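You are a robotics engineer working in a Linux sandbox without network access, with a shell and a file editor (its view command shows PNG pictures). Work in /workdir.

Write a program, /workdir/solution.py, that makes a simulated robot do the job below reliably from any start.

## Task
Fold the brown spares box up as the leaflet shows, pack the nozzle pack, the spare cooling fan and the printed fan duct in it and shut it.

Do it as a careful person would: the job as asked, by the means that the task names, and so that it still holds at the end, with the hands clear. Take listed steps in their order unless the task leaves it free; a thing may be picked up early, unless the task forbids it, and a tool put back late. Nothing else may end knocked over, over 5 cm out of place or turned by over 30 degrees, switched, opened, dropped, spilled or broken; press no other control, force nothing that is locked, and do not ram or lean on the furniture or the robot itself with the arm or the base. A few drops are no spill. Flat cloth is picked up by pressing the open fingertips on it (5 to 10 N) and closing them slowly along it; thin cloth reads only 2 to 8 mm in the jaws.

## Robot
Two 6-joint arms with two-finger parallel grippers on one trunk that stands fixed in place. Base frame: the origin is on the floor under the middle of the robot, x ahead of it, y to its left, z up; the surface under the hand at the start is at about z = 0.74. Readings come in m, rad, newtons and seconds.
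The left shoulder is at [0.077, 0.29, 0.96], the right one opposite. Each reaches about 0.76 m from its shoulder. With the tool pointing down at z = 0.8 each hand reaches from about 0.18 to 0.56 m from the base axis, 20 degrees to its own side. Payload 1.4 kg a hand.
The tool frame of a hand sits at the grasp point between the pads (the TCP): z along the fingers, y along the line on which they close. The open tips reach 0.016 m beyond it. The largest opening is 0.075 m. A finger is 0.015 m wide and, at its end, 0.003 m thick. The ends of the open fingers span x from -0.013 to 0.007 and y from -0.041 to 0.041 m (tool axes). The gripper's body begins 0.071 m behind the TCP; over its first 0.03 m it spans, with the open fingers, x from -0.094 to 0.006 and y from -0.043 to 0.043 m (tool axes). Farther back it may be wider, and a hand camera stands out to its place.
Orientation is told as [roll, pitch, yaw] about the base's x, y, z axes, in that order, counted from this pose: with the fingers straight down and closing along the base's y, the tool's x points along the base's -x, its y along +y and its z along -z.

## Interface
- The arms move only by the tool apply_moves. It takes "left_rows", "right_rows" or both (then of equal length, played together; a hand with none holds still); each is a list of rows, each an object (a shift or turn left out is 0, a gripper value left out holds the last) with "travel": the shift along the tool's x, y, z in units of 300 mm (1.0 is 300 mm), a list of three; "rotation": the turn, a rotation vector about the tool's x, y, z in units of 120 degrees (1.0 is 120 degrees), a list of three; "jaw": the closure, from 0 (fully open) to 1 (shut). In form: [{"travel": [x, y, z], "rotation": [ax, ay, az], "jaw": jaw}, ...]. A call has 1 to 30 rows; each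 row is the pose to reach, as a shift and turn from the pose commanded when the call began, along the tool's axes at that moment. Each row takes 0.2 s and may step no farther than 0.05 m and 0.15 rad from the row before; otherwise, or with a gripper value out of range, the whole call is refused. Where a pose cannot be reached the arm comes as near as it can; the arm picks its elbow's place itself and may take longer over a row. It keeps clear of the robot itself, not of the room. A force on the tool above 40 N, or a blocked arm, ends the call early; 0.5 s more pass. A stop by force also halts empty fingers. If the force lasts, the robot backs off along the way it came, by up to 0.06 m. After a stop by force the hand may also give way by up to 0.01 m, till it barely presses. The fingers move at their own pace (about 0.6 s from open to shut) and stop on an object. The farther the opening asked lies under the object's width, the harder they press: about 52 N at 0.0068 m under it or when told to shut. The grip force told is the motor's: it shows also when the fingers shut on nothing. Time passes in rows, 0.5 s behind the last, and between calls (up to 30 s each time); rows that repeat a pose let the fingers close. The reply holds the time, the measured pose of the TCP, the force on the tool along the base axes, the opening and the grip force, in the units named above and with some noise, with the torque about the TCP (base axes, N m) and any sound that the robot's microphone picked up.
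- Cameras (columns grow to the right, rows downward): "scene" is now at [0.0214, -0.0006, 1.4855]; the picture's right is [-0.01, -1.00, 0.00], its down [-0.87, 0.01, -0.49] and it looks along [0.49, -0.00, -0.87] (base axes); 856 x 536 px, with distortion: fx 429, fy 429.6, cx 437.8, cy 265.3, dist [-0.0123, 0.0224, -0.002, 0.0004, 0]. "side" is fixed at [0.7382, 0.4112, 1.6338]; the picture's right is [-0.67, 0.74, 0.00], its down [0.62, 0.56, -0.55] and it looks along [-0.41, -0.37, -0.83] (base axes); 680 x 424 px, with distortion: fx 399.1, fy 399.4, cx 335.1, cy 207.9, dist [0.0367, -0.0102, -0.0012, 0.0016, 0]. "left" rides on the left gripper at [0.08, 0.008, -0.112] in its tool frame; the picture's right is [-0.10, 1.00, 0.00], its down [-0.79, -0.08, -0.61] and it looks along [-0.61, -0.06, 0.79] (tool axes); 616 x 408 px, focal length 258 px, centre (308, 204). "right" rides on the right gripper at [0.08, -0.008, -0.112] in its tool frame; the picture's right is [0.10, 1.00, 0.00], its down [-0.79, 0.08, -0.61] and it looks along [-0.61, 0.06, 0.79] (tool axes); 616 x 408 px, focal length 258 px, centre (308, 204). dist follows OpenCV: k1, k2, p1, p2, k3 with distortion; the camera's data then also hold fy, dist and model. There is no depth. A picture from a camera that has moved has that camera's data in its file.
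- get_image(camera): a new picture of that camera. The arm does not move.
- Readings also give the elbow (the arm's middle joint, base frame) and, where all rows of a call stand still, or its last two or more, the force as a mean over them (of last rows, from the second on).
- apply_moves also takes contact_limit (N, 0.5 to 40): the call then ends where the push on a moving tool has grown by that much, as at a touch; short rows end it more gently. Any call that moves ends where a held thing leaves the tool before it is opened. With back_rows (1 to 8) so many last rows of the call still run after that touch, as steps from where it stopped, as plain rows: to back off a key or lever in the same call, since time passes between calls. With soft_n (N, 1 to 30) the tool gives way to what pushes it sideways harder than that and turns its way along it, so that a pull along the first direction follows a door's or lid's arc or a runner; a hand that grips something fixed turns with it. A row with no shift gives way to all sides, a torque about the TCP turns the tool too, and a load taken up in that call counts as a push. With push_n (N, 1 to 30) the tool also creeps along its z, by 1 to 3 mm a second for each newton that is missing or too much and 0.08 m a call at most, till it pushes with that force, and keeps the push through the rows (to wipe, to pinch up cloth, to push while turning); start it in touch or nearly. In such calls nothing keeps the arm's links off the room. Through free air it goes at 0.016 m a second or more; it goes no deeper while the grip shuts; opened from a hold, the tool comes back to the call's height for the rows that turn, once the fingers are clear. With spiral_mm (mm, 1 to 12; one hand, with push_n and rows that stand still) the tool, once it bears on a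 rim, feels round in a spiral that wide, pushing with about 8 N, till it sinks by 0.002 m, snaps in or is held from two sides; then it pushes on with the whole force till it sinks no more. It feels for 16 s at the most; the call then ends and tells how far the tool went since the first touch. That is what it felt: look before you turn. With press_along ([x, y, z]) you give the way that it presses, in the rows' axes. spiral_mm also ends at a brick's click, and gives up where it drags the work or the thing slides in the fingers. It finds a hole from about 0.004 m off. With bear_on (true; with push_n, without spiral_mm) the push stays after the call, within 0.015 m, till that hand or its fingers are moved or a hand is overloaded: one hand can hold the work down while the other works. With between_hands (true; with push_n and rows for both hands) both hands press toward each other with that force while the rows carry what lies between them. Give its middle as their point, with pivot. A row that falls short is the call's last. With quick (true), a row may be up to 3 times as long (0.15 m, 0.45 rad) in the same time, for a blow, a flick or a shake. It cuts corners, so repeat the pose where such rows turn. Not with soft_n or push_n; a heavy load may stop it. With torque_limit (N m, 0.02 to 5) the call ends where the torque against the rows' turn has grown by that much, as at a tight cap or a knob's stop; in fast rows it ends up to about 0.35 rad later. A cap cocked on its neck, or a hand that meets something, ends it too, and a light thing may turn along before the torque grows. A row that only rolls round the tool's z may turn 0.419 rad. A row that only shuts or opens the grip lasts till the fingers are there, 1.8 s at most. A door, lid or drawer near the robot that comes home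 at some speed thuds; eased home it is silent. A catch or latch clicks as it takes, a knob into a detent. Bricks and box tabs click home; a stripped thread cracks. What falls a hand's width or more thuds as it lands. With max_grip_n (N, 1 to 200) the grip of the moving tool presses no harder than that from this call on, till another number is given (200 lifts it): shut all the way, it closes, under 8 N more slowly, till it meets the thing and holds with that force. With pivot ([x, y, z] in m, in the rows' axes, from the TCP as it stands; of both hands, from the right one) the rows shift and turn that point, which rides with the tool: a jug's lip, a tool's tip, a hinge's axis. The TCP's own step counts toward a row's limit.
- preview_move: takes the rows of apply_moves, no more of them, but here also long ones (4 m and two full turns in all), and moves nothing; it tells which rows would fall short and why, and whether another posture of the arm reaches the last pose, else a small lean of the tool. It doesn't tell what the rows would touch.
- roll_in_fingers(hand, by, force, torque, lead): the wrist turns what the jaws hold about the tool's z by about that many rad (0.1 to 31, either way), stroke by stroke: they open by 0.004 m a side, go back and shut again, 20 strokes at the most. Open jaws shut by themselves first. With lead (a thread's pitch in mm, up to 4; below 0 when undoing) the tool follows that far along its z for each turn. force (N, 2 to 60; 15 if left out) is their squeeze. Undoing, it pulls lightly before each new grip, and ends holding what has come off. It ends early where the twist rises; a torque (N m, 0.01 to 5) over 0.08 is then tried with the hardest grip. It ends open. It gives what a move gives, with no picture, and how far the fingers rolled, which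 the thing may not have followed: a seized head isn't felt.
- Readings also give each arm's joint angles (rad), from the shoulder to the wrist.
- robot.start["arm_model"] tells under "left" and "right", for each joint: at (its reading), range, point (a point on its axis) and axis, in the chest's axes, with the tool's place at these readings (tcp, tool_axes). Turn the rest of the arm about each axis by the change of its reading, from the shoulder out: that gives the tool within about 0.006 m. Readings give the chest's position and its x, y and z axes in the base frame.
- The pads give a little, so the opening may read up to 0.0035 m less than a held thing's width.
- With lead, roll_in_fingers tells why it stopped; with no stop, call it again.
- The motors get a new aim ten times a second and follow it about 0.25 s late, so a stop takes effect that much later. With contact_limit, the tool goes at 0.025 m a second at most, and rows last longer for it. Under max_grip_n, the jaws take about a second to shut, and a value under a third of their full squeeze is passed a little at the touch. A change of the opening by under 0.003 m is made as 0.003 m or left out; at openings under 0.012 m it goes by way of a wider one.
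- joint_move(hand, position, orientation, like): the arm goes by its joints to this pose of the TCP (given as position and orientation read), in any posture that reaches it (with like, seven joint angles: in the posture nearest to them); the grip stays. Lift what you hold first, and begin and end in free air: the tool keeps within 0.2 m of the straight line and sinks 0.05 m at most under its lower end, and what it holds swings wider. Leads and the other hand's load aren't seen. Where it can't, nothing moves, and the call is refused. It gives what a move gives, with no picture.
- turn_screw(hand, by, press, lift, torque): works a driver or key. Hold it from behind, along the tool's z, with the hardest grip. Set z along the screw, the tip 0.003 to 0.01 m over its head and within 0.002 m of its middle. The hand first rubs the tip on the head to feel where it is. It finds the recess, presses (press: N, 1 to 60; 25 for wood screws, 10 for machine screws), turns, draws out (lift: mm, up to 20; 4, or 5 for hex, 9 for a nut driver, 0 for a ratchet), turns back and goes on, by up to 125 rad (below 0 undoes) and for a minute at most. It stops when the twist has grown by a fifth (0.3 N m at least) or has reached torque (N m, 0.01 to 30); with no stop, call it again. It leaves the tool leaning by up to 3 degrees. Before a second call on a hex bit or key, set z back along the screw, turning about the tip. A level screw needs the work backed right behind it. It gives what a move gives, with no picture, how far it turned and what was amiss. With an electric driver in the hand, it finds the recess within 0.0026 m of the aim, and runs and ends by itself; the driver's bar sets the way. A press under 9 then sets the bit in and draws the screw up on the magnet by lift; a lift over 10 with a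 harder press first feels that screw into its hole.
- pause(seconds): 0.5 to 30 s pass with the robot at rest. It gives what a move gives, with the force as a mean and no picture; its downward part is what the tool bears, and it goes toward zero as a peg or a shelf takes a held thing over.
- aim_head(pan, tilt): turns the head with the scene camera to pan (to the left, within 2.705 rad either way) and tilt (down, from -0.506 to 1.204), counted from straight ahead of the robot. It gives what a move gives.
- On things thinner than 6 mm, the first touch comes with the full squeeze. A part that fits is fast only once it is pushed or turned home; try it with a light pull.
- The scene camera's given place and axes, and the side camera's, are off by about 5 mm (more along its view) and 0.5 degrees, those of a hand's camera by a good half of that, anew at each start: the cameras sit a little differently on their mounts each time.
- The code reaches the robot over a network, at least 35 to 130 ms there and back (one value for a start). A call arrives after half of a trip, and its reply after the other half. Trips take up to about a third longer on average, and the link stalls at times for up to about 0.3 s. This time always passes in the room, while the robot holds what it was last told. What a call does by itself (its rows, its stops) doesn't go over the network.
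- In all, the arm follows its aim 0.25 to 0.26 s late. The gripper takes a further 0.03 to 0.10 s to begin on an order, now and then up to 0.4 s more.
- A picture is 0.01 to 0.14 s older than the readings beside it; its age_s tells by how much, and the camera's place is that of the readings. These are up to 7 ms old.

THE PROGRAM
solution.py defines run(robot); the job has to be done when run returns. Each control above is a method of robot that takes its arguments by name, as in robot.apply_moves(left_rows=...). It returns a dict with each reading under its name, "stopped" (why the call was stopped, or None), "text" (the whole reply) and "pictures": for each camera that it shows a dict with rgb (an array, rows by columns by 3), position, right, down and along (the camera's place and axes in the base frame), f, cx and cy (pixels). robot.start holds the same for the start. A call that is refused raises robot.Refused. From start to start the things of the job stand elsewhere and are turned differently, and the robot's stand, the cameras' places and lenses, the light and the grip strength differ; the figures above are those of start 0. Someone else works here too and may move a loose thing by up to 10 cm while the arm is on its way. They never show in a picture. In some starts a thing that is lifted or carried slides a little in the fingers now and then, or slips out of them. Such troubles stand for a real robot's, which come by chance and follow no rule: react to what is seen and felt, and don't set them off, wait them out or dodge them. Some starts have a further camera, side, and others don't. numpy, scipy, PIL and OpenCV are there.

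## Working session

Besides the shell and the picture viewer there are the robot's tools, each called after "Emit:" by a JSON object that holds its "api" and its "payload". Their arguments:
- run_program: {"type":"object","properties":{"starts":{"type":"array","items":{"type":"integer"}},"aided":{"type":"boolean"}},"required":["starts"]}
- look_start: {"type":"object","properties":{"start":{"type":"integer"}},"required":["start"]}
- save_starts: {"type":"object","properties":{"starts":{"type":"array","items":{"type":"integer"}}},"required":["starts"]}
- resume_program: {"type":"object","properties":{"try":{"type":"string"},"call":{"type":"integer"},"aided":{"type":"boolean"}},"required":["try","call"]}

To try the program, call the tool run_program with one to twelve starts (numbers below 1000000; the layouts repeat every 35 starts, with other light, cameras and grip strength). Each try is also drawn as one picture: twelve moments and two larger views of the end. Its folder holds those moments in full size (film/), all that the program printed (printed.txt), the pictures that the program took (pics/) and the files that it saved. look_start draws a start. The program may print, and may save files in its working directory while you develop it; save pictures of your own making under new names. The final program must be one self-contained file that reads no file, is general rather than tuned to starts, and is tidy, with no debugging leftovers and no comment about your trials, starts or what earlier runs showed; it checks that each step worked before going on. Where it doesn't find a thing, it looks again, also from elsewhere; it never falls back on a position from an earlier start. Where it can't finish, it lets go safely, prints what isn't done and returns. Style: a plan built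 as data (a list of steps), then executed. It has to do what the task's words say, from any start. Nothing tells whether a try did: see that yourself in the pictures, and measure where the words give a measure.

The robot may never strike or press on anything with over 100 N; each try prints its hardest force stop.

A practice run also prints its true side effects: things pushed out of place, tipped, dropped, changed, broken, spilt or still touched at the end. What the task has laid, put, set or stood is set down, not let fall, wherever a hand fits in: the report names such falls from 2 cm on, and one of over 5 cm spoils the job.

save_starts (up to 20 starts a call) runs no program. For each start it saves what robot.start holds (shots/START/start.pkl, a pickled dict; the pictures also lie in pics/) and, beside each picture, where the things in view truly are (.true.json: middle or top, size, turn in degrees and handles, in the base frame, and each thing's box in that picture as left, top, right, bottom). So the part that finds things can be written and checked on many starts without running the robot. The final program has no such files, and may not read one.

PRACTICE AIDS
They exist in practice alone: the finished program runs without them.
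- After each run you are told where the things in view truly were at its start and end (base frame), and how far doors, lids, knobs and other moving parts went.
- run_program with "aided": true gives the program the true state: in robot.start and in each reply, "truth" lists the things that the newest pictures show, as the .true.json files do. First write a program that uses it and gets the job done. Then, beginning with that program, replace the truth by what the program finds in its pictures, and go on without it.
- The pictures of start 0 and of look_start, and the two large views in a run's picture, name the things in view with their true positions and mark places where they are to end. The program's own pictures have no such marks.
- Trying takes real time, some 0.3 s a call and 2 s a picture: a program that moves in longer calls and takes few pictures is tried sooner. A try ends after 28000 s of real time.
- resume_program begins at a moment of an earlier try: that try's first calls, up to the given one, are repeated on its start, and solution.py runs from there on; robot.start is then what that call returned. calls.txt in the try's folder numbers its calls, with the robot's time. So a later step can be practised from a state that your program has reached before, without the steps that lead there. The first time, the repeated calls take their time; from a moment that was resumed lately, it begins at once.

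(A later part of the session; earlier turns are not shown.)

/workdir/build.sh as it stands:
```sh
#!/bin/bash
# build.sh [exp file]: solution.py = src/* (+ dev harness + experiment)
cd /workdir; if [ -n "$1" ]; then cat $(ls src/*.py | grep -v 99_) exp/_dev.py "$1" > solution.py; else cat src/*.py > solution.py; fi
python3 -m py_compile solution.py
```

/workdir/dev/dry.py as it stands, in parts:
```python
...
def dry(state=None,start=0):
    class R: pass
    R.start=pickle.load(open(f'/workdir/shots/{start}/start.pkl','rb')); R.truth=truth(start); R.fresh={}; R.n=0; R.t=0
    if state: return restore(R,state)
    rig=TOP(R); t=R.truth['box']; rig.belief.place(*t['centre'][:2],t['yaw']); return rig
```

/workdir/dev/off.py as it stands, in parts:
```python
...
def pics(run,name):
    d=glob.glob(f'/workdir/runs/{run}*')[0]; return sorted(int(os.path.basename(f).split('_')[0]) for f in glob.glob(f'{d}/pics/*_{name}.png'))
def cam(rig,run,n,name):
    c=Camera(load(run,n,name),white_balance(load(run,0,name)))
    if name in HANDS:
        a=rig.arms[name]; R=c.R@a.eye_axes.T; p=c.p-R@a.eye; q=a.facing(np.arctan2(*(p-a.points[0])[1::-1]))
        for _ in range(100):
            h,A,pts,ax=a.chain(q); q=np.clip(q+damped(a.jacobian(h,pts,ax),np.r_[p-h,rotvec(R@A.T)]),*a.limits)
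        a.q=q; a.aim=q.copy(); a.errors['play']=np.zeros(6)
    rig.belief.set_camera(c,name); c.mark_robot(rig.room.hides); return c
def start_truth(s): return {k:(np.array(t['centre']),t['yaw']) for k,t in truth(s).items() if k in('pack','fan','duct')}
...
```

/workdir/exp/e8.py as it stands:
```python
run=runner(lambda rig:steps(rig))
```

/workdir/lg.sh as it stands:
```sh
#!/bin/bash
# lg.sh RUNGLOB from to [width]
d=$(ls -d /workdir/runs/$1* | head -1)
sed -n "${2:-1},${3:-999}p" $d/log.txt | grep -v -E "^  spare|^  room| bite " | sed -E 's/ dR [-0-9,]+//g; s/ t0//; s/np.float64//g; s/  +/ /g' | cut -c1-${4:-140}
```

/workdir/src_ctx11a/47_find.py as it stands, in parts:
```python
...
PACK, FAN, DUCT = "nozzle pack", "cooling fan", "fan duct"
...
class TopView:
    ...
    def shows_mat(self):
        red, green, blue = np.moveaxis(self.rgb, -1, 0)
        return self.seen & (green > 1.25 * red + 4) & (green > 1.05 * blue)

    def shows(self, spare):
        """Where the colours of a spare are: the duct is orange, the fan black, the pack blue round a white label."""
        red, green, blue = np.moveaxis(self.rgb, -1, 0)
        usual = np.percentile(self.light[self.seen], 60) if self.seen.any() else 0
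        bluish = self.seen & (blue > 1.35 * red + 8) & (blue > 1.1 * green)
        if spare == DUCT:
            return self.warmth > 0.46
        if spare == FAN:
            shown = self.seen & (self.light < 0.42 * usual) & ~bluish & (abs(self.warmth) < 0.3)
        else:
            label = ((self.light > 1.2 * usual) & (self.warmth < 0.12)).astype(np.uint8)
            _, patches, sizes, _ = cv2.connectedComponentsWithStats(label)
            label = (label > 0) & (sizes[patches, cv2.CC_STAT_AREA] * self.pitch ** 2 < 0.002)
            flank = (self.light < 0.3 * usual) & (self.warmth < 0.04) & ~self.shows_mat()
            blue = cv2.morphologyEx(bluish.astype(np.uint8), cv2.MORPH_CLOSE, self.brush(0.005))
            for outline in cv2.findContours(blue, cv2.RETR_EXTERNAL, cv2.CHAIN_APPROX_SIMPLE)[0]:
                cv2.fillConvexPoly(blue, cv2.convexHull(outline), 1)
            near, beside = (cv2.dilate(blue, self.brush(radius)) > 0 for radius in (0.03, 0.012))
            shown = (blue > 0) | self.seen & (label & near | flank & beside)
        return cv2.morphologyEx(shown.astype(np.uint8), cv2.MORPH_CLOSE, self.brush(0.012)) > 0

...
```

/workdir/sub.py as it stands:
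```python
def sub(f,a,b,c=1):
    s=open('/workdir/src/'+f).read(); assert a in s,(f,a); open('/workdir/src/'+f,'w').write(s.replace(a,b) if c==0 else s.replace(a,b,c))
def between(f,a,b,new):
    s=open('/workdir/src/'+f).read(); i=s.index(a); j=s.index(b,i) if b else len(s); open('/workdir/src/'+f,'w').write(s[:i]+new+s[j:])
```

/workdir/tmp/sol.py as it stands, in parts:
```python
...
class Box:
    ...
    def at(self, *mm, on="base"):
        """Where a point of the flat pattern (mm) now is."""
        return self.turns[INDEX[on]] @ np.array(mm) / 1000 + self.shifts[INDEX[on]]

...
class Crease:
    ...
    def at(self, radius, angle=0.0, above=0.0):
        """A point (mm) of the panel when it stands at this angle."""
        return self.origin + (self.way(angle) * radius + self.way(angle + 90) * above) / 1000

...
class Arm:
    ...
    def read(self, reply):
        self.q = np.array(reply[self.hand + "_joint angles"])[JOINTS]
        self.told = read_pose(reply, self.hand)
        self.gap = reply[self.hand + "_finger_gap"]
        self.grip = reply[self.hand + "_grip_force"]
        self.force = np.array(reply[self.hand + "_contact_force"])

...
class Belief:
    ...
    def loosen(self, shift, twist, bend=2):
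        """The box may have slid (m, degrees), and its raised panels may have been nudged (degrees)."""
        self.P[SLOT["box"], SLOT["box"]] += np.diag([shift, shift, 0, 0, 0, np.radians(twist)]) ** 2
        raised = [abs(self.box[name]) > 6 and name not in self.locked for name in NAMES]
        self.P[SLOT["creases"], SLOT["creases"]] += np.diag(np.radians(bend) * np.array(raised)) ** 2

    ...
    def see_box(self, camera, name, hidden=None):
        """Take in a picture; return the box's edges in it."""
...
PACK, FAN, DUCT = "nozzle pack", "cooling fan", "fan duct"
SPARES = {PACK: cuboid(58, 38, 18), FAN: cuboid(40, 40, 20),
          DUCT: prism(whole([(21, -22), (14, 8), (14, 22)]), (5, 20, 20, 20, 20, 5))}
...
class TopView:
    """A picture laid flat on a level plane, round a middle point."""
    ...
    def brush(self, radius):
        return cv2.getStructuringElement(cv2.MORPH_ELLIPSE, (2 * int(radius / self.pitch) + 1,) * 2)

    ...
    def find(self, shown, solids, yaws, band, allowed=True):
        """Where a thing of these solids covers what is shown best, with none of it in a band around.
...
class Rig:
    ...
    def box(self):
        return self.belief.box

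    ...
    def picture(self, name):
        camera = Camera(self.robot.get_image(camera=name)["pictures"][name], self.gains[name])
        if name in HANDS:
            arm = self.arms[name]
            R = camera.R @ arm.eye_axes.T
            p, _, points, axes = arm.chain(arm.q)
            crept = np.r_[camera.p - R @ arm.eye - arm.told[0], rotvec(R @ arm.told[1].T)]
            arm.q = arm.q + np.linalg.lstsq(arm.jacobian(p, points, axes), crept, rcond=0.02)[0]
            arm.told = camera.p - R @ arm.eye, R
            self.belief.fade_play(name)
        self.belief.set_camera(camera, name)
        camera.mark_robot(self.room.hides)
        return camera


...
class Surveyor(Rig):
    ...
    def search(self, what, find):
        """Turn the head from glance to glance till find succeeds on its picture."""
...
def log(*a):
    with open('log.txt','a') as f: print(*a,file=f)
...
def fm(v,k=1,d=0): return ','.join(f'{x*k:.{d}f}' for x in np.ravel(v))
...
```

```bash
cd /workdir && ./lg.sh 071_start13 178 200 170; ./lg.sh 071_start13 322 349 170; ls runs/071_start13/ov | tail -22 | tr '\n' ' '; ls runs/071_start13/pics | grep right.png | tr '\n' ' '
```

```text
222 bent l:-3,-77,3 e 2,-6,1 F 1,2,23 g13/9 | box 6,11,1 y0 inner=155 top=12
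224 off l:-5,-72,64 e -0,-0,0 F 5,-1,-2 g67/0 | box 6,11,1 y0 inner=93 top=2
 look 225 l 166/182 -2,-7,-0 [77/80] 
== mark 15 call 225 t=711
-- 16 raise the front wall @225
 pinch front start 0 inset 12 -15 1 0 45 [56. 45. 63.]
 look 227 l 251/312 2,-0,0 [14/26] 
 >> 230 stopped in row 10 (left hand): the held thing left the tool; the commanded pose is now the measured one
231 off l:-15,-53,81 e 0,4,-12 F -1,1,-3 g75/0 | box 7,6,1 y-0 inner=93 front=20
 mend front 25>26 share 0.80 gain 45.0
 look 232 l 275/355 3,-1,1 [46/56] front=26/20
 pinch front start 26 inset 16 -15 1 0 50 [90. 50. 53.]
 look 235 l 265/331 1,-0,-1 [22/23] top=-6/1
 >> 238 stopped in row 5 (left hand): the force on the tool passed its limit at 40 N (the readings are from after the stop); the commanded pose is now the measured one
239 off l:-14,-55,94 e 1,-2,-5 F 2,-1,-2 g75/0 | box 8,14,1 y-0 front=22
 look 240 l 212/249 1,-8,0 [32/35] top=-7/1
 pinch front start 28 inset 17 -15 1 -15 50 [90. 47. 53.]
 look 243 l 288/341 -1,-1,0 [27/44] top=-8/1
246 bent l:-13,-62,4 e 2,-10,3 F 1,-6,18 g49/8 | box 8,5,1 y-0 front=76
248 off l:-16,-51,88 e -1,0,0 F -5,1,-1 g67/0 | box 8,6,1 y-0 front=42
== mark 23 call 418 t=1265
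-- 24 clear the way @418
== mark 24 call 419 t=1269
-- 25 pack the cooling fan @419
 move cooling fan 1.29,270.00,-45.00,0.00
 range 62,69,78,86,87,81,75,68,62,59 521,-32,749 84
423 down r:116,-176,15 e 1,4,4 F -1,1,1 g66/0 | box 9,2,1 y1 
424 shut r:118,-177,15 e 2,3,3 F 2,0,1 g40/15 | box 9,2,1 y1 
425 lifted r:97,-179,86 e -2,-2,-3 F 1,-0,-2 g40/16 | box 9,2,1 y1 
 mend flap 62>35 share 0.56 gain 18.5
 look 427 r 209/282 -1,-1,0 [11/20] 
428 set r:33,34,6 e 2,-1,3 F -3,-4,3 g40/15 | box 8,2,-0 y0 
430 off r:29,16,93 e -2,0,-3 F -0,-0,-1 g50/0 | box 8,2,-0 y0 
 look 432 r 351/587 -2,1,0 [28/37] flap=34/60
 move cooling fan None
 move cooling fan None
!! SETBACK the right arm does not reach the cooling fan take_spare < pack
432 at l:-100,333,236 e -0,-2,-2 F -0,-0,0 g75/0 | r:-103,-77,198 e -1,1,-2 F 2,2,-0 g74/0 | box 8,2,-0 y0 
 box 0.83 409,143,740 1
 look 439 l 441/525 5,-2,-0 [27/27] 
== mark 25 call 444 t=1328
-- 26 pack the fan duct @444
360_left.png 362_left.png 368_left.png 370_left.png 376_left.png 378_left.png 384_left.png 387_right.png 390_left.png 399_left.png 401_right.png 418_left.png 427_right.png 432_right.png 439_left.png 452_right.png 457_right.png 465_right.png 470_right.png 472_right.png 485_right.png 513_right.png 000_right.png 077_right.png 079_right.png 081_right.png 084_right.png 086_right.png 192_right.png 210_right.png 230_right.png 249_right.png 319_right.png 442_right.png 457_right.png 478_right.png 484_right.png 489_right.png 503_right.png 509_right.png 514_right.png 516_right.png 522_right.png 528_right.png 530_right.png 543_right.png 572_right.png 
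```

```bash
cd /workdir && python3 dev/mont.py runs/071_start13/pics/489_right.png runs/071_start13/ov/432_right.png -c 2 -s 1
```

```text
(no output)
```

View /workdir/tmp/a.png

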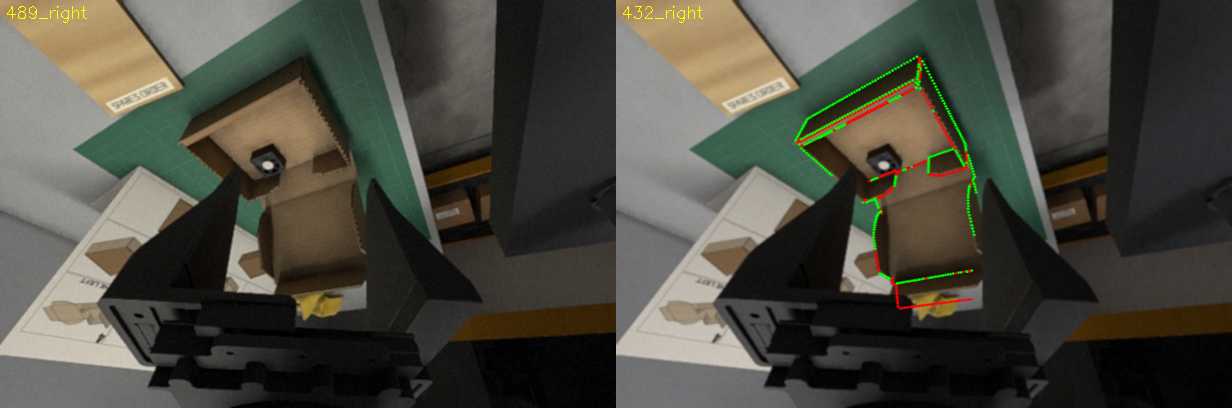

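```bash
cd /workdir && cat tmp/h1.py | head -40; cat dev/dry.py | head -60; grep -n "def warmth" -A6 src/30_vision.py; grep -n "spare cooling" runs/07[01]*/log.txt | cut -c6-100
```

```text
import sys; sys.path.insert(0,'dev')
from off import *
rig=dry('070_start19:24',19); T=start_truth(19); out=[]
for n,name in ((540,FAN),(568,PACK),(553,DUCT)):
    c=cam(rig,'070_start19',n,'right'); rig.arms['right'].gap=.075; t,y=T[KEY[name]]; t[2]=.749
    rig.find_spare(name,c,t,.14,.001); rig.range_spare(name,c); print(fm(t,1e3),y)
    im=c.image.astype(np.uint8)[...,::-1].copy(); draw(c,name,t,y,im,(0,255,0)); draw(c,name,*rig.spares[name],im,(0,0,255))
    v=TopView(c,t,.14,.001,rig.room.hides); m=v.rgb.astype(np.uint8)[...,::-1].copy(); m2=m.copy(); m2[v.shows(name)]=(255,0,255); m2[~v.seen]//=3
    out.append(np.hstack([im[:280,100:520],m,m2]))
cv2.imwrite('tmp/a.png',np.vstack(out))
"""dry run: kinematics only. usage: from dry import *; rig=dry('028:R') or dry(start=5)"""
import sys,pickle,json,glob,shutil,os,time
shutil.copy('/workdir/solution.py','/workdir/tmp/sol.py'); sys.path.insert(0,'/workdir/tmp')
import sol
from sol import *
def _play(self,paths,**k):
    for h,p in paths.items():
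        a=self.arms[h]; a.rows(self.paced(h,p)); a.q=a.wanted.copy(); a.aim=a.q.copy(); a.gap=max(p[-1][1],0.03 if getattr(self,'carrying',None) else 0.002); a.told=a.chain(a.q)[:2]
Rig.play=_play; Rig.look=lambda s,n,g=(lambda:None,),suspects=():g[0](); Rig.wait=lambda s,t:None
sol.cheat=lambda *a:None; sol.log=lambda *a:print(*a); sol.trace=lambda *a:None; sol.snap=lambda *a:None; sol.mark=lambda *a:None; sol.show=lambda *a:None
def truth(s):
    T={}
    for f in glob.glob(f'/workdir/shots/{s}/pics/*.true.json'):
        d=json.load(open(f))
        for t in (d if isinstance(d,list) else d.get('things',d)):
            n=TRUTH.get(t['name'].replace('brown spares box','').strip())
            if n: T[n]=t
    return T
def dry(state=None,start=0):
    class R: pass
    R.start=pickle.load(open(f'/workdir/shots/{start}/start.pkl','rb')); R.truth=truth(start); R.fresh={}; R.n=0; R.t=0
    if state: return restore(R,state)
    rig=TOP(R); t=R.truth['box']; rig.belief.place(*t['centre'][:2],t['yaw']); return rig
6:def warmth(rgb):
7-    """About 0.22 on card, 0 on grey things and below that on the mat, in light and shade alike."""
8-    return (2 * rgb[..., 0] - rgb[..., 1] - rgb[..., 2]) / (rgb.sum(-1) + 20)
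9-
10-
11-def white_balance(picture):
12-    """Gains that take a camera's colour cast off the grey things in its picture."""
070_start12/log.txt:6:  spare cooling fan 0.84 613,-146,749 64
070_start12/log.txt:22:  spare cooling fan 0.85 613,-146,749 64
070_start12/log.txt:306:  spare cooling fan 0.94 613,-152,749 56
070_start12/log.txt:314:  spare cooling fan 0.67 452,178,740 76
070_start19/log.txt:6:  spare cooling fan 0.80 444,-272,749 88
070_start19/log.txt:22:  spare cooling fan 0.79 440,-272,749 0
070_start19/log.txt:71:  spare cooling fan 0.76 436,-271,749 88
070_start19/log.txt:81:  spare cooling fan 0.76 435,-271,749 0
070_start19/log.txt:97:  spare cooling fan 0.76 436,-272,749 0
070_start19/log.txt:379:  spare cooling fan 0.66 465,-279,749 16
070_start19/log.txt:381:  spare cooling fan 0.74 469,-274,749 16
070_start19/log.txt:390:  spare cooling fan 0.66 468,152,740 60
070_start34/log.txt:6:  spare cooling fan 0.80 365,-98,749 84
070_start34/log.txt:22:  spare cooling fan 0.80 363,-100,749 84
070_start34/log.txt:121:  spare cooling fan 0.77 361,-102,749 84
070_start34/log.txt:137:  spare cooling fan 0.77 361,-102,749 84
070_start34/log.txt:314:  spare cooling fan 0.91 367,-103,749 4
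070_start34/log.txt:322:  spare cooling fan 0.70 448,176,740 72
070_start6/log.txt:6:  spare cooling fan 0.79 721,-169,749 64
070_start6/log.txt:22:  spare cooling fan 0.80 724,-171,749 64
070_start6/log.txt:223:  spare cooling fan 0.76 723,-172,749 64
070_start6/log.txt:254:  spare cooling fan 0.76 723,-171,749 64
070_start6/log.txt:287:  spare cooling fan 0.77 723,-171,749 64
070_start6/log.txt:319:  spare cooling fan 0.77 723,-172,749 64
071_start13/log.txt:6:  spare cooling fan 0.73 517,-36,749 76
071_start13/log.txt:22:  spare cooling fan 0.73 513,-33,749 76
071_start13/log.txt:327:  spare cooling fan 0.86 523,-32,749 84
071_start13/log.txt:337:  spare cooling fan 0.51 467,218,740 48
071_start13/log.txt:346:  spare cooling fan 0.66 431,188,749 20
071_start14/log.txt:6:  spare cooling fan 0.75 552,-114,749 84
071_start14/log.txt:22:  spare cooling fan 0.76 555,-116,749 84
071_start14/log.txt:208:  spare cooling fan 0.72 554,-116,749 80
071_start14/log.txt:358:  spare cooling fan 0.95 557,-116,749 0
071_start14/log.txt:367:  spare cooling fan 0.64 484,179,740 64
071_start18/log.txt:6:  spare cooling fan 0.78 343,-87,749 80
071_start18/log.txt:22:  spare cooling fan 0.77 343,-88,749 76
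071_start18/log.txt:320:  spare cooling fan 0.90 346,-90,749 84
071_start18/log.txt:329:  spare cooling fan 0.68 452,163,740 64
071_start2/log.txt:6:  spare cooling fan 0.87 667,-224,749 68
071_start2/log.txt:22:  spare cooling fan 0.87 666,-222,749 68
071_start2/log.txt:322:  spare cooling fan 0.76 673,-224,749 64
071_start2/log.txt:331:  spare cooling fan 0.63 476,166,740 88
071_start22/log.txt:6:  spare cooling fan 0.79 552,-69,749 68
071_start22/log.txt:22:  spare cooling fan 0.79 551,-68,749 72
071_start22/log.txt:286:  spare cooling fan 0.76 549,-69,749 68
071_start22/log.txt:316:  spare cooling fan 0.77 550,-69,749 68
071_start22/log.txt:327:  spare cooling fan 0.77 550,-69,749 68
071_start22/log.txt:338:  spare cooling fan 0.76 550,-69,749 68
071_start22/log.txt:349:  spare cooling fan 0.77 548,-70,749 76
071_start6/log.txt:6:  spare cooling fan 0.79 722,-170,749 64
071_start6/log.txt:22:  spare cooling fan 0.79 724,-169,749 68
071_start6/log.txt:306:  spare cooling fan 0.80 724,-181,749 64
071_start6/log.txt:315:  spare cooling fan 0.64 489,174,740 88
```

```bash
cd /workdir && ./build.sh exp/e8.py && cat > tmp/h5.py <<'EOF'
import sys; sys.path.insert(0,'dev')
from off import *
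import sol
out=[]
src=sol.TopView.shows
for run,s in (('071_start13',13),('071_start14',14),('071_start18',18),('071_start2',2),('071_start6',6),('070_start12',12),('070_start34',34)):
    rig=dry(f'{run}:24',s)
    P=pics(run,'right'); L=open(f'/workdir/runs/{run}/log.txt').read()
    n24=int(re.search(r'mark 24 call (\d+)',L)[1])
    calls=[l for l in open(f'/workdir/runs/{run}/calls.txt').read().split('\n') if 'get_image' in l and 'right' in l]
    idx=[i for i,l in enumerate(calls) if int(l.split()[0].rstrip(':.'))>n24]
    n=P[1+idx[2]]
    c=cam(rig,run,n,'right'); rig.arms['right'].gap=.075
    rig.belief.loosen(.004,1); rig.belief.see_box(c,'right',rig.room.hides)
    t=rig.box.at(31,35,1.4); t[2]=.74
    v=TopView(c,t,.14,.001,rig.hides_spares); usual=np.percentile(v.light[v.seen],60)
    row=[]
    for w in (0.3,0.15,0.1):
        sh=v.seen&(v.light<.42*usual)&(abs(v.warmth)<w); sh=cv2.morphologyEx(sh.astype(np.uint8),cv2.MORPH_CLOSE,v.brush(.012))>0
        f=v.find(sh,[SPARES[FAN]],range(0,90,4),.008); print(run,w,f'{f[0]:.2f}',fm(rig.box.R.T@(f[1]-rig.box.p),1e3),f[2],end=' | ')
        m=v.rgb.astype(np.uint8)[...,::-1].copy(); m[sh]=(255,0,255); m[~v.seen]//=3; row.append(m[60:220,60:220])
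    print()
    out.append(np.vstack([v.rgb.astype(np.uint8)[60:220,60:220,::-1]]+row))
cv2.imwrite('tmp/a.png',np.hstack(out))
EOF
head -3 runs/071_start13/calls.txt; python3 tmp/h5.py
```

```text
1 3.2 s apply_moves
2 4.7 s apply_moves
3 5.8 s aim_headTraceback (most recent call last):
  File "/workdir/tmp/h5.py", line 12, in <module>
    n=P[1+idx[2]]
          ~~~^^^
IndexError: list index out of range
```

```bash
cd /workdir && python3 - <<'EOF'
s=open('tmp/h5.py').read()
a=s.index("    n24="); b=s.index("    c=cam(")
s=s[:a]+'''    k=len(re.findall(r'look \\d+ r ',L[:L.index('mark 24 call')]))
    n=P[k+3]
'''+s[b:]
open('tmp/h5.py','w').write(s)
EOF
python3 tmp/h5.py
```

```text
071_start13 0.3 0.52 64,70,-2 48 | 071_start13 0.15 0.35 36,40,-1 60 | 071_start13 0.1 0.29 35,38,-1 52 | 
071_start14 0.3 0.63 33,36,-1 72 | 071_start14 0.15 0.63 37,41,-1 60 | 071_start14 0.1 0.54 35,37,-1 52 | 
071_start18 0.3 0.69 32,36,-2 88 | 071_start18 0.15 0.64 35,34,-2 40 | 071_start18 0.1 0.43 32,34,-2 48 | 
071_start2 0.3 0.38 61,85,-2 72 | 071_start2 0.15 0.40 69,74,-2 32 | 071_start2 0.1 0.39 76,76,-2 36 | 
071_start6 0.3 0.65 35,28,-2 80 | 071_start6 0.15 0.60 39,32,-2 60 | 071_start6 0.1 0.58 38,32,-2 60 | 
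070_start12 0.3 0.66 34,38,-2 80 | 070_start12 0.15 0.66 38,44,-2 60 | 070_start12 0.1 0.61 38,43,-2 52 | 
070_start34 0.3 0.70 33,35,-1 72 | 070_start34 0.15 0.65 37,38,-1 60 | 070_start34 0.1 0.58 35,33,-1 44 | 
```

View /workdir/tmp/a.png

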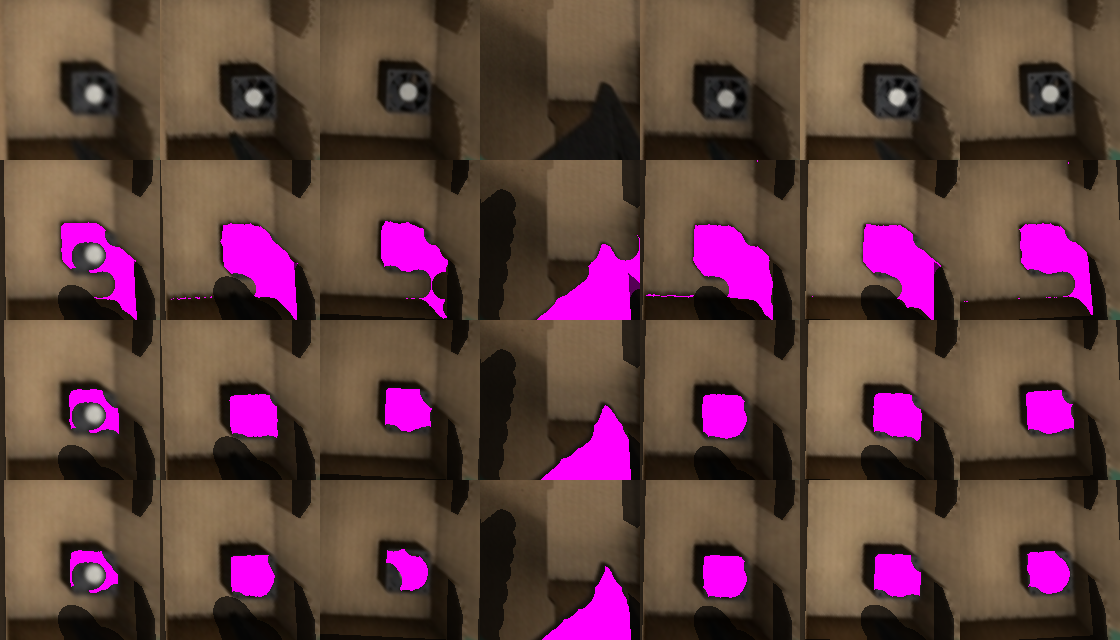

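```bash
cd /workdir && cat > tmp/p2.py <<'EOF'
from sub import *
between('47_find.py','    def shows(self, spare):','    def find(self','''    def filled(self, mask):
        """The mask with each of its patches filled out to its convex hull."""
        mask = cv2.morphologyEx(mask.astype(np.uint8), cv2.MORPH_CLOSE, self.brush(0.005))
        for outline in cv2.findContours(mask, cv2.RETR_EXTERNAL, cv2.CHAIN_APPROX_SIMPLE)[0]:
            if len(outline) > 2 and np.ptp(outline, axis=0).max() * self.pitch < 0.1:
                cv2.fillConvexPoly(mask, cv2.convexHull(outline), 1)
        return mask > 0

    def around(self, mask, radius):
        return cv2.dilate(mask.astype(np.uint8), self.brush(radius)) > 0

    def shows(self, spare):
        """Where the colours of a spare are: the duct is orange, the fan black, the pack blue round a white label."""
        red, green, blue = np.moveaxis(self.rgb, -1, 0)
        usual = np.percentile(self.light[self.seen], 60) if self.seen.any() else 0
        bluish = self.seen & (blue > 1.35 * red + 8) & (blue > 1.1 * green)
        if spare == DUCT:
            return self.warmth > 0.46
        if spare == FAN:
            core = self.filled(self.seen & (self.light < 0.5 * usual) & ~bluish & (abs(self.warmth) < 0.13))
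            more = (self.light < 0.25 * usual) & ~bluish & (abs(self.warmth) < 0.3) & self.around(core, 0.01)
        else:
            core = self.filled(bluish)
            label = ((self.light > 1.2 * usual) & (self.warmth < 0.12)).astype(np.uint8)
            _, patches, sizes, _ = cv2.connectedComponentsWithStats(label)
            label = (label > 0) & (sizes[patches, cv2.CC_STAT_AREA] * self.pitch ** 2 < 0.002)
            flank = (self.light < 0.3 * usual) & (self.warmth < 0.04) & ~self.shows_mat()
            more = label & self.around(core, 0.03) | flank & self.around(core, 0.012)
        shown = (core | self.seen & more).astype(np.uint8)
        return cv2.morphologyEx(shown, cv2.MORPH_CLOSE, self.brush(0.012 if spare == PACK else 0.008)) > 0

''')
EOF
cp solution.py tmp/sol_old.py; python3 tmp/p2.py; ./build.sh exp/e8.py; ls tmp/h*.py; cat tmp/h2.py tmp/h3.py
```

```text
tmp/h1.py
tmp/h2.py
tmp/h3.py
tmp/h4.py
tmp/h5.py
import sys; sys.path.insert(0,'dev')
from dry import *
o=[]
for s in range(35):
    st=pickle.load(open(f'shots/{s}/start.pkl','rb')); r=[]
    for n in ('scene','left','right'):
        im=cv2.GaussianBlur(np.asarray(st['pictures'][n]['rgb'],np.float32),(0,0),1.5); w=warmth(im); L=im.sum(-1); g=(2*im[...,1]-im[...,0]-im[...,2])/(L+20)
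        grey=(abs(w)<0.14)&(abs(g)<0.06)&(L>250); card=(w>0.16)&(w<0.4)&(L>200)
        r.append(f"{np.median(w[grey])*100:.0f}/{np.median(w[card])*100 if card.sum()>500 else 0:.0f}")
    o.append(f'{s}:'+','.join(r))
print('  '.join(o))
import sys; sys.path.insert(0,'dev')
from off import *
L=[]; sol.log=lambda *a:L.append(' '.join(map(str,a)))
for s in eval(sys.argv[1]):
    rig=dry(start=s); rig.table_edge=0.15; T=start_truth(s); c=Camera(rig.robot.start['pictures']['scene'],rig.gains['scene']); rig.belief.set_camera(c,'scene'); o=f'{s}'
    if 'duct' not in T: continue
    rig.room.blocks['board']=block_round(BOARD,np.r_[T['duct'][0][:2],TABLE],T['duct'][1])
    for name in SPARES:
        if KEY[name] not in T: continue
        t,y=T[KEY[name]]; t[2]=.749
        if not c.sees(t[None])[0] or rig.room.hides(c.p,t+np.array([[0,0,0],[.03,.03,0],[-.03,.03,0],[.03,-.03,0],[-.03,-.03,0]])).any(): o+=' --'; continue
        f,p,yy=rig.match_spare(name,c,rig.room.blocks['board'][0]*[1,1,0]+.749*Z,.3,.002,range(0,ALIKE[name],4)); A=ALIKE[name]
        o+=f' {name[-4:]} {f:.2f} {norm(p-t)*1e3:.0f}mm {(yy-y+A/2)%A-A/2:.0f}'
    print(o,flush=True)
```

```bash
cd /workdir && python3 - <<'EOF'
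s=open('tmp/h5.py').read()
a=s.index("    for w in (0.3"); b=s.index("    print()")
s=s[:a]+'''    sh=v.shows(FAN)
    f=v.find(sh,[SPARES[FAN]],range(0,90,4),.008); print(run,f'{f[0]:.2f}',fm(rig.box.R.T@(f[1]-rig.box.p),1e3),f[2],end=' | ')
    m=v.rgb.astype(np.uint8)[...,::-1].copy(); m[sh]=(255,0,255); m[~v.seen]//=3; row.append(m[60:220,60:220])
    T=start_truth(s); t,y=T['fan']; t[2]=.749; c=cam(rig,run,P[k+1],'right')
    v2=TopView(c,t,.14,.001,rig.hides_spares); sh=v2.shows(FAN); f=v2.find(sh,[SPARES[FAN]],range(0,90,4),.008); print(f'{f[0]:.2f}',fm(f[1]-t,1e3),f[2],round(y%90),end='')
    m=v2.rgb.astype(np.uint8)[...,::-1].copy(); row.append(m[60:220,60:220].copy()); m[sh]=(255,0,255); m[~v2.seen]//=3; row.append(m[60:220,60:220])
'''+s[b:]
s=s.replace("('071_start2',2),","")
open('tmp/h5.py','w').write(s)
EOF
python3 tmp/h5.py; python3 tmp/h3.py "range(35)" | tr '\n' ';' | sed 's/pack/p/g; s/duct/d/g; s/  fan/ f/g'
```

```text
071_start13 0.79 33,38,-1 0 | 0.94 0,-3,0 84 83
071_start14 0.79 33,37,-1 84 | 0.92 2,-2,0 0 4
071_start18 0.77 32,34,-2 68 | 0.74 1,8,0 84 86
071_start6 0.80 35,29,-2 0 | 0.85 6,-2,0 64 61
070_start12 0.83 36,42,-2 80 | 0.74 7,-1,0 60 56
070_start34 0.83 34,36,-1 0 | 0.93 -1,4,0 0 4
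0 p 0.60 8mm -51 f 0.71 3mm 23 d 0.89 2mm -7;1 p 0.66 7mm -15 f 0.68 7mm -15 d 0.89 10mm 1;2 p 0.68 1mm 8 f 0.67 5mm 4 d 0.88 3mm 4;3 p 0.66 8mm -17 f 0.68 7mm -17 d 0.86 6mm -1;4 p 0.66 6mm 15 f 0.70 2mm 13 d 0.88 2mm 7;5 p 0.73 5mm 2 f 0.75 2mm -12 d 0.91 4mm 2;6 -- f 0.64 11mm 7 --;7 p 0.75 9mm -14 f 0.74 8mm -14 d 0.87 8mm -2;8 p 0.68 8mm 18 f 0.67 10mm 24 d 0.91 8mm 2;9 -- -- --;10 p 0.78 6mm -5 -- d 0.78 3mm 3;11 p 0.68 2mm -13 f 0.63 3mm -31 d 0.88 3mm -5;12 p 0.64 4mm 20 f 0.70 1mm 24 d 0.87 4mm 4;13 p 0.66 16mm -5 f 0.61 16mm -3 d 0.86 17mm -173;14 p 0.61 5mm -18 f 0.68 9mm -18 d 0.81 6mm -6;15 -- -- --;16 p 0.79 8mm -1 f 0.75 2mm 9 d 0.90 2mm 7;17 p 0.75 1mm 7 -- --;18 -- -- --;19 -- f 0.68 7mm -17 --;20 p 0.65 2mm 11 f 0.67 5mm 15 d 0.89 4mm 3;21 p 0.68 6mm -1 -- --;22 -- f 0.71 9mm 15 --;23 p 0.73 11mm 9 f 0.75 15mm -1 d 0.91 14mm 1;24 p 0.72 2mm -14 f 0.79 5mm -14 d 0.87 4mm 6;25 p 0.69 2mm -15 f 0.64 2mm -15 d 0.83 2mm -7;26 -- -- --;27 p 0.70 17mm 1 f 0.74 14mm 5 d 0.68 22mm 173;28 p 0.67 2mm -18 f 0.66 0mm -18 d 0.89 2mm -2;29 p 0.73 21mm -13 f 0.77 14mm -17 d 0.88 18mm -1;30 p 0.76 5mm 2 -- --;31 p 0.66 8mm -21 f 0.64 13mm -25 d 0.90 13mm -1;32 -- f 0.73 5mm -11 --;33 p 0.75 5mm 4 f 0.77 7mm 2 d 0.91 4mm 4;34 p 0.72 6mm -10 f 0.75 5mm -14 d 0.87 4mm -2;
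```

View /workdir/tmp/a.png

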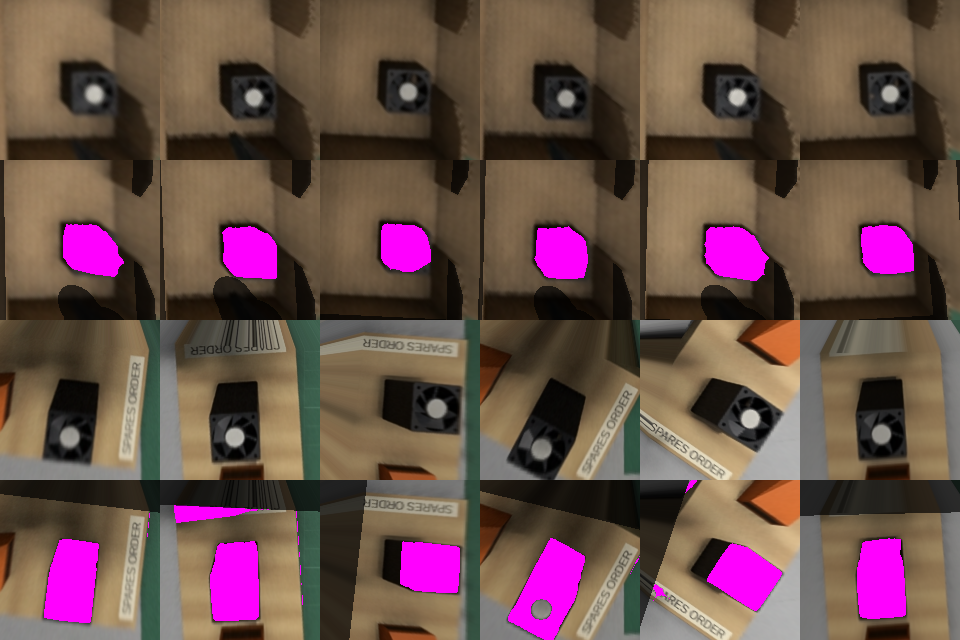

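```bash
cd /workdir && python3 - <<'EOF'
from sub import *
sub('47_find.py','(self.light < 0.25 * usual) & ~bluish & (abs(self.warmth) < 0.3) & self.around(core, 0.01)','(self.light < 0.25 * usual) & ~bluish & (abs(self.warmth) < 0.2) & self.around(core, 0.025)')
sub('47_find.py','(self.light < 0.5 * usual) & ~bluish & (abs(self.warmth) < 0.13))','(self.light < 0.45 * usual) & ~bluish & (abs(self.warmth) < 0.15))')
sub('47_find.py','self.brush(0.012 if spare == PACK else 0.008)','self.brush(0.012)')
EOF
./build.sh exp/e8.py; python3 tmp/h5.py; python3 tmp/h3.py "range(35)" | grep -o "fan [0-9.]* [0-9]*mm [-0-9]*" | cut -c5- | tr '\n' ';'
```

```text
071_start13 0.72 36,40,-1 60 | 0.91 1,-4,0 84 83
071_start14 0.68 37,40,-1 68 | 0.91 3,-2,0 0 4
071_start18 0.69 34,36,-2 60 | 0.86 0,4,0 84 86
071_start6 0.68 38,30,-2 68 | 0.93 6,-3,0 64 61
070_start12 0.75 37,43,-2 68 | 0.92 6,-3,0 60 56
070_start34 0.72 36,38,-1 68 | 0.91 0,4,0 0 4
0.67 2mm 23;0.63 9mm -15;0.59 7mm 4;0.66 6mm -17;0.68 2mm 13;0.66 5mm -18;0.57 12mm 7;0.70 9mm -10;0.61 11mm 24;0.59 4mm -31;0.64 6mm 24;0.58 17mm -3;0.65 8mm -14;0.72 5mm 9;0.61 11mm -17;0.59 6mm 15;0.68 6mm 15;0.70 12mm 19;0.71 5mm -14;0.63 2mm -15;0.69 14mm 5;0.66 2mm -18;0.70 16mm -13;0.63 14mm -21;0.68 5mm -25;0.73 1mm 14;0.71 4mm -10;
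```

```bash
cd /workdir && python3 - <<'EOF'
from sub import *
between('47_find.py','            core = self.filled(self.seen & (self.light','        else:','''            dark = self.seen & (self.light < 0.43 * usual) & ~bluish
            core = self.filled(dark & (abs(self.warmth) < 0.15))
            more = dark & (abs(self.warmth) < 0.3) & self.around(core, 0.005)
            more |= dark & (self.light < 0.25 * usual) & (abs(self.warmth) < 0.2) & self.around(core, 0.025)
''')
EOF
./build.sh exp/e8.py; python3 tmp/h5.py; python3 tmp/h3.py "range(35)" | grep -o "fan [0-9.]* [0-9]*mm [-0-9]*" | cut -c5- | tr '\n' ';'
```

```text
071_start13 0.78 35,40,-1 88 | 0.93 -1,-4,0 80 83
071_start14 0.77 38,40,-1 88 | 0.95 1,-2,0 0 4
071_start18 0.78 33,36,-2 88 | 0.87 -0,4,0 84 86
071_start6 0.75 36,29,-2 72 | 0.90 5,-2,0 60 61
070_start12 0.82 38,44,-2 84 | 0.92 6,-4,0 56 56
070_start34 0.77 35,37,-1 12 | 0.91 -1,4,0 4 4
0.76 3mm 19;0.71 11mm -15;0.72 6mm 4;0.71 7mm -17;0.76 1mm 13;0.79 4mm -12;0.70 8mm 7;0.77 9mm -6;0.75 11mm 4;0.69 4mm -23;0.77 4mm 8;0.65 15mm -3;0.71 7mm -10;0.79 2mm -3;0.66 9mm -17;0.73 6mm 15;0.75 9mm 3;0.79 15mm -1;0.78 3mm -6;0.71 1mm -7;0.73 14mm 5;0.73 3mm -10;0.77 15mm -9;0.73 14mm -15;0.77 4mm -11;0.80 5mm 2;0.77 4mm -10;
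```

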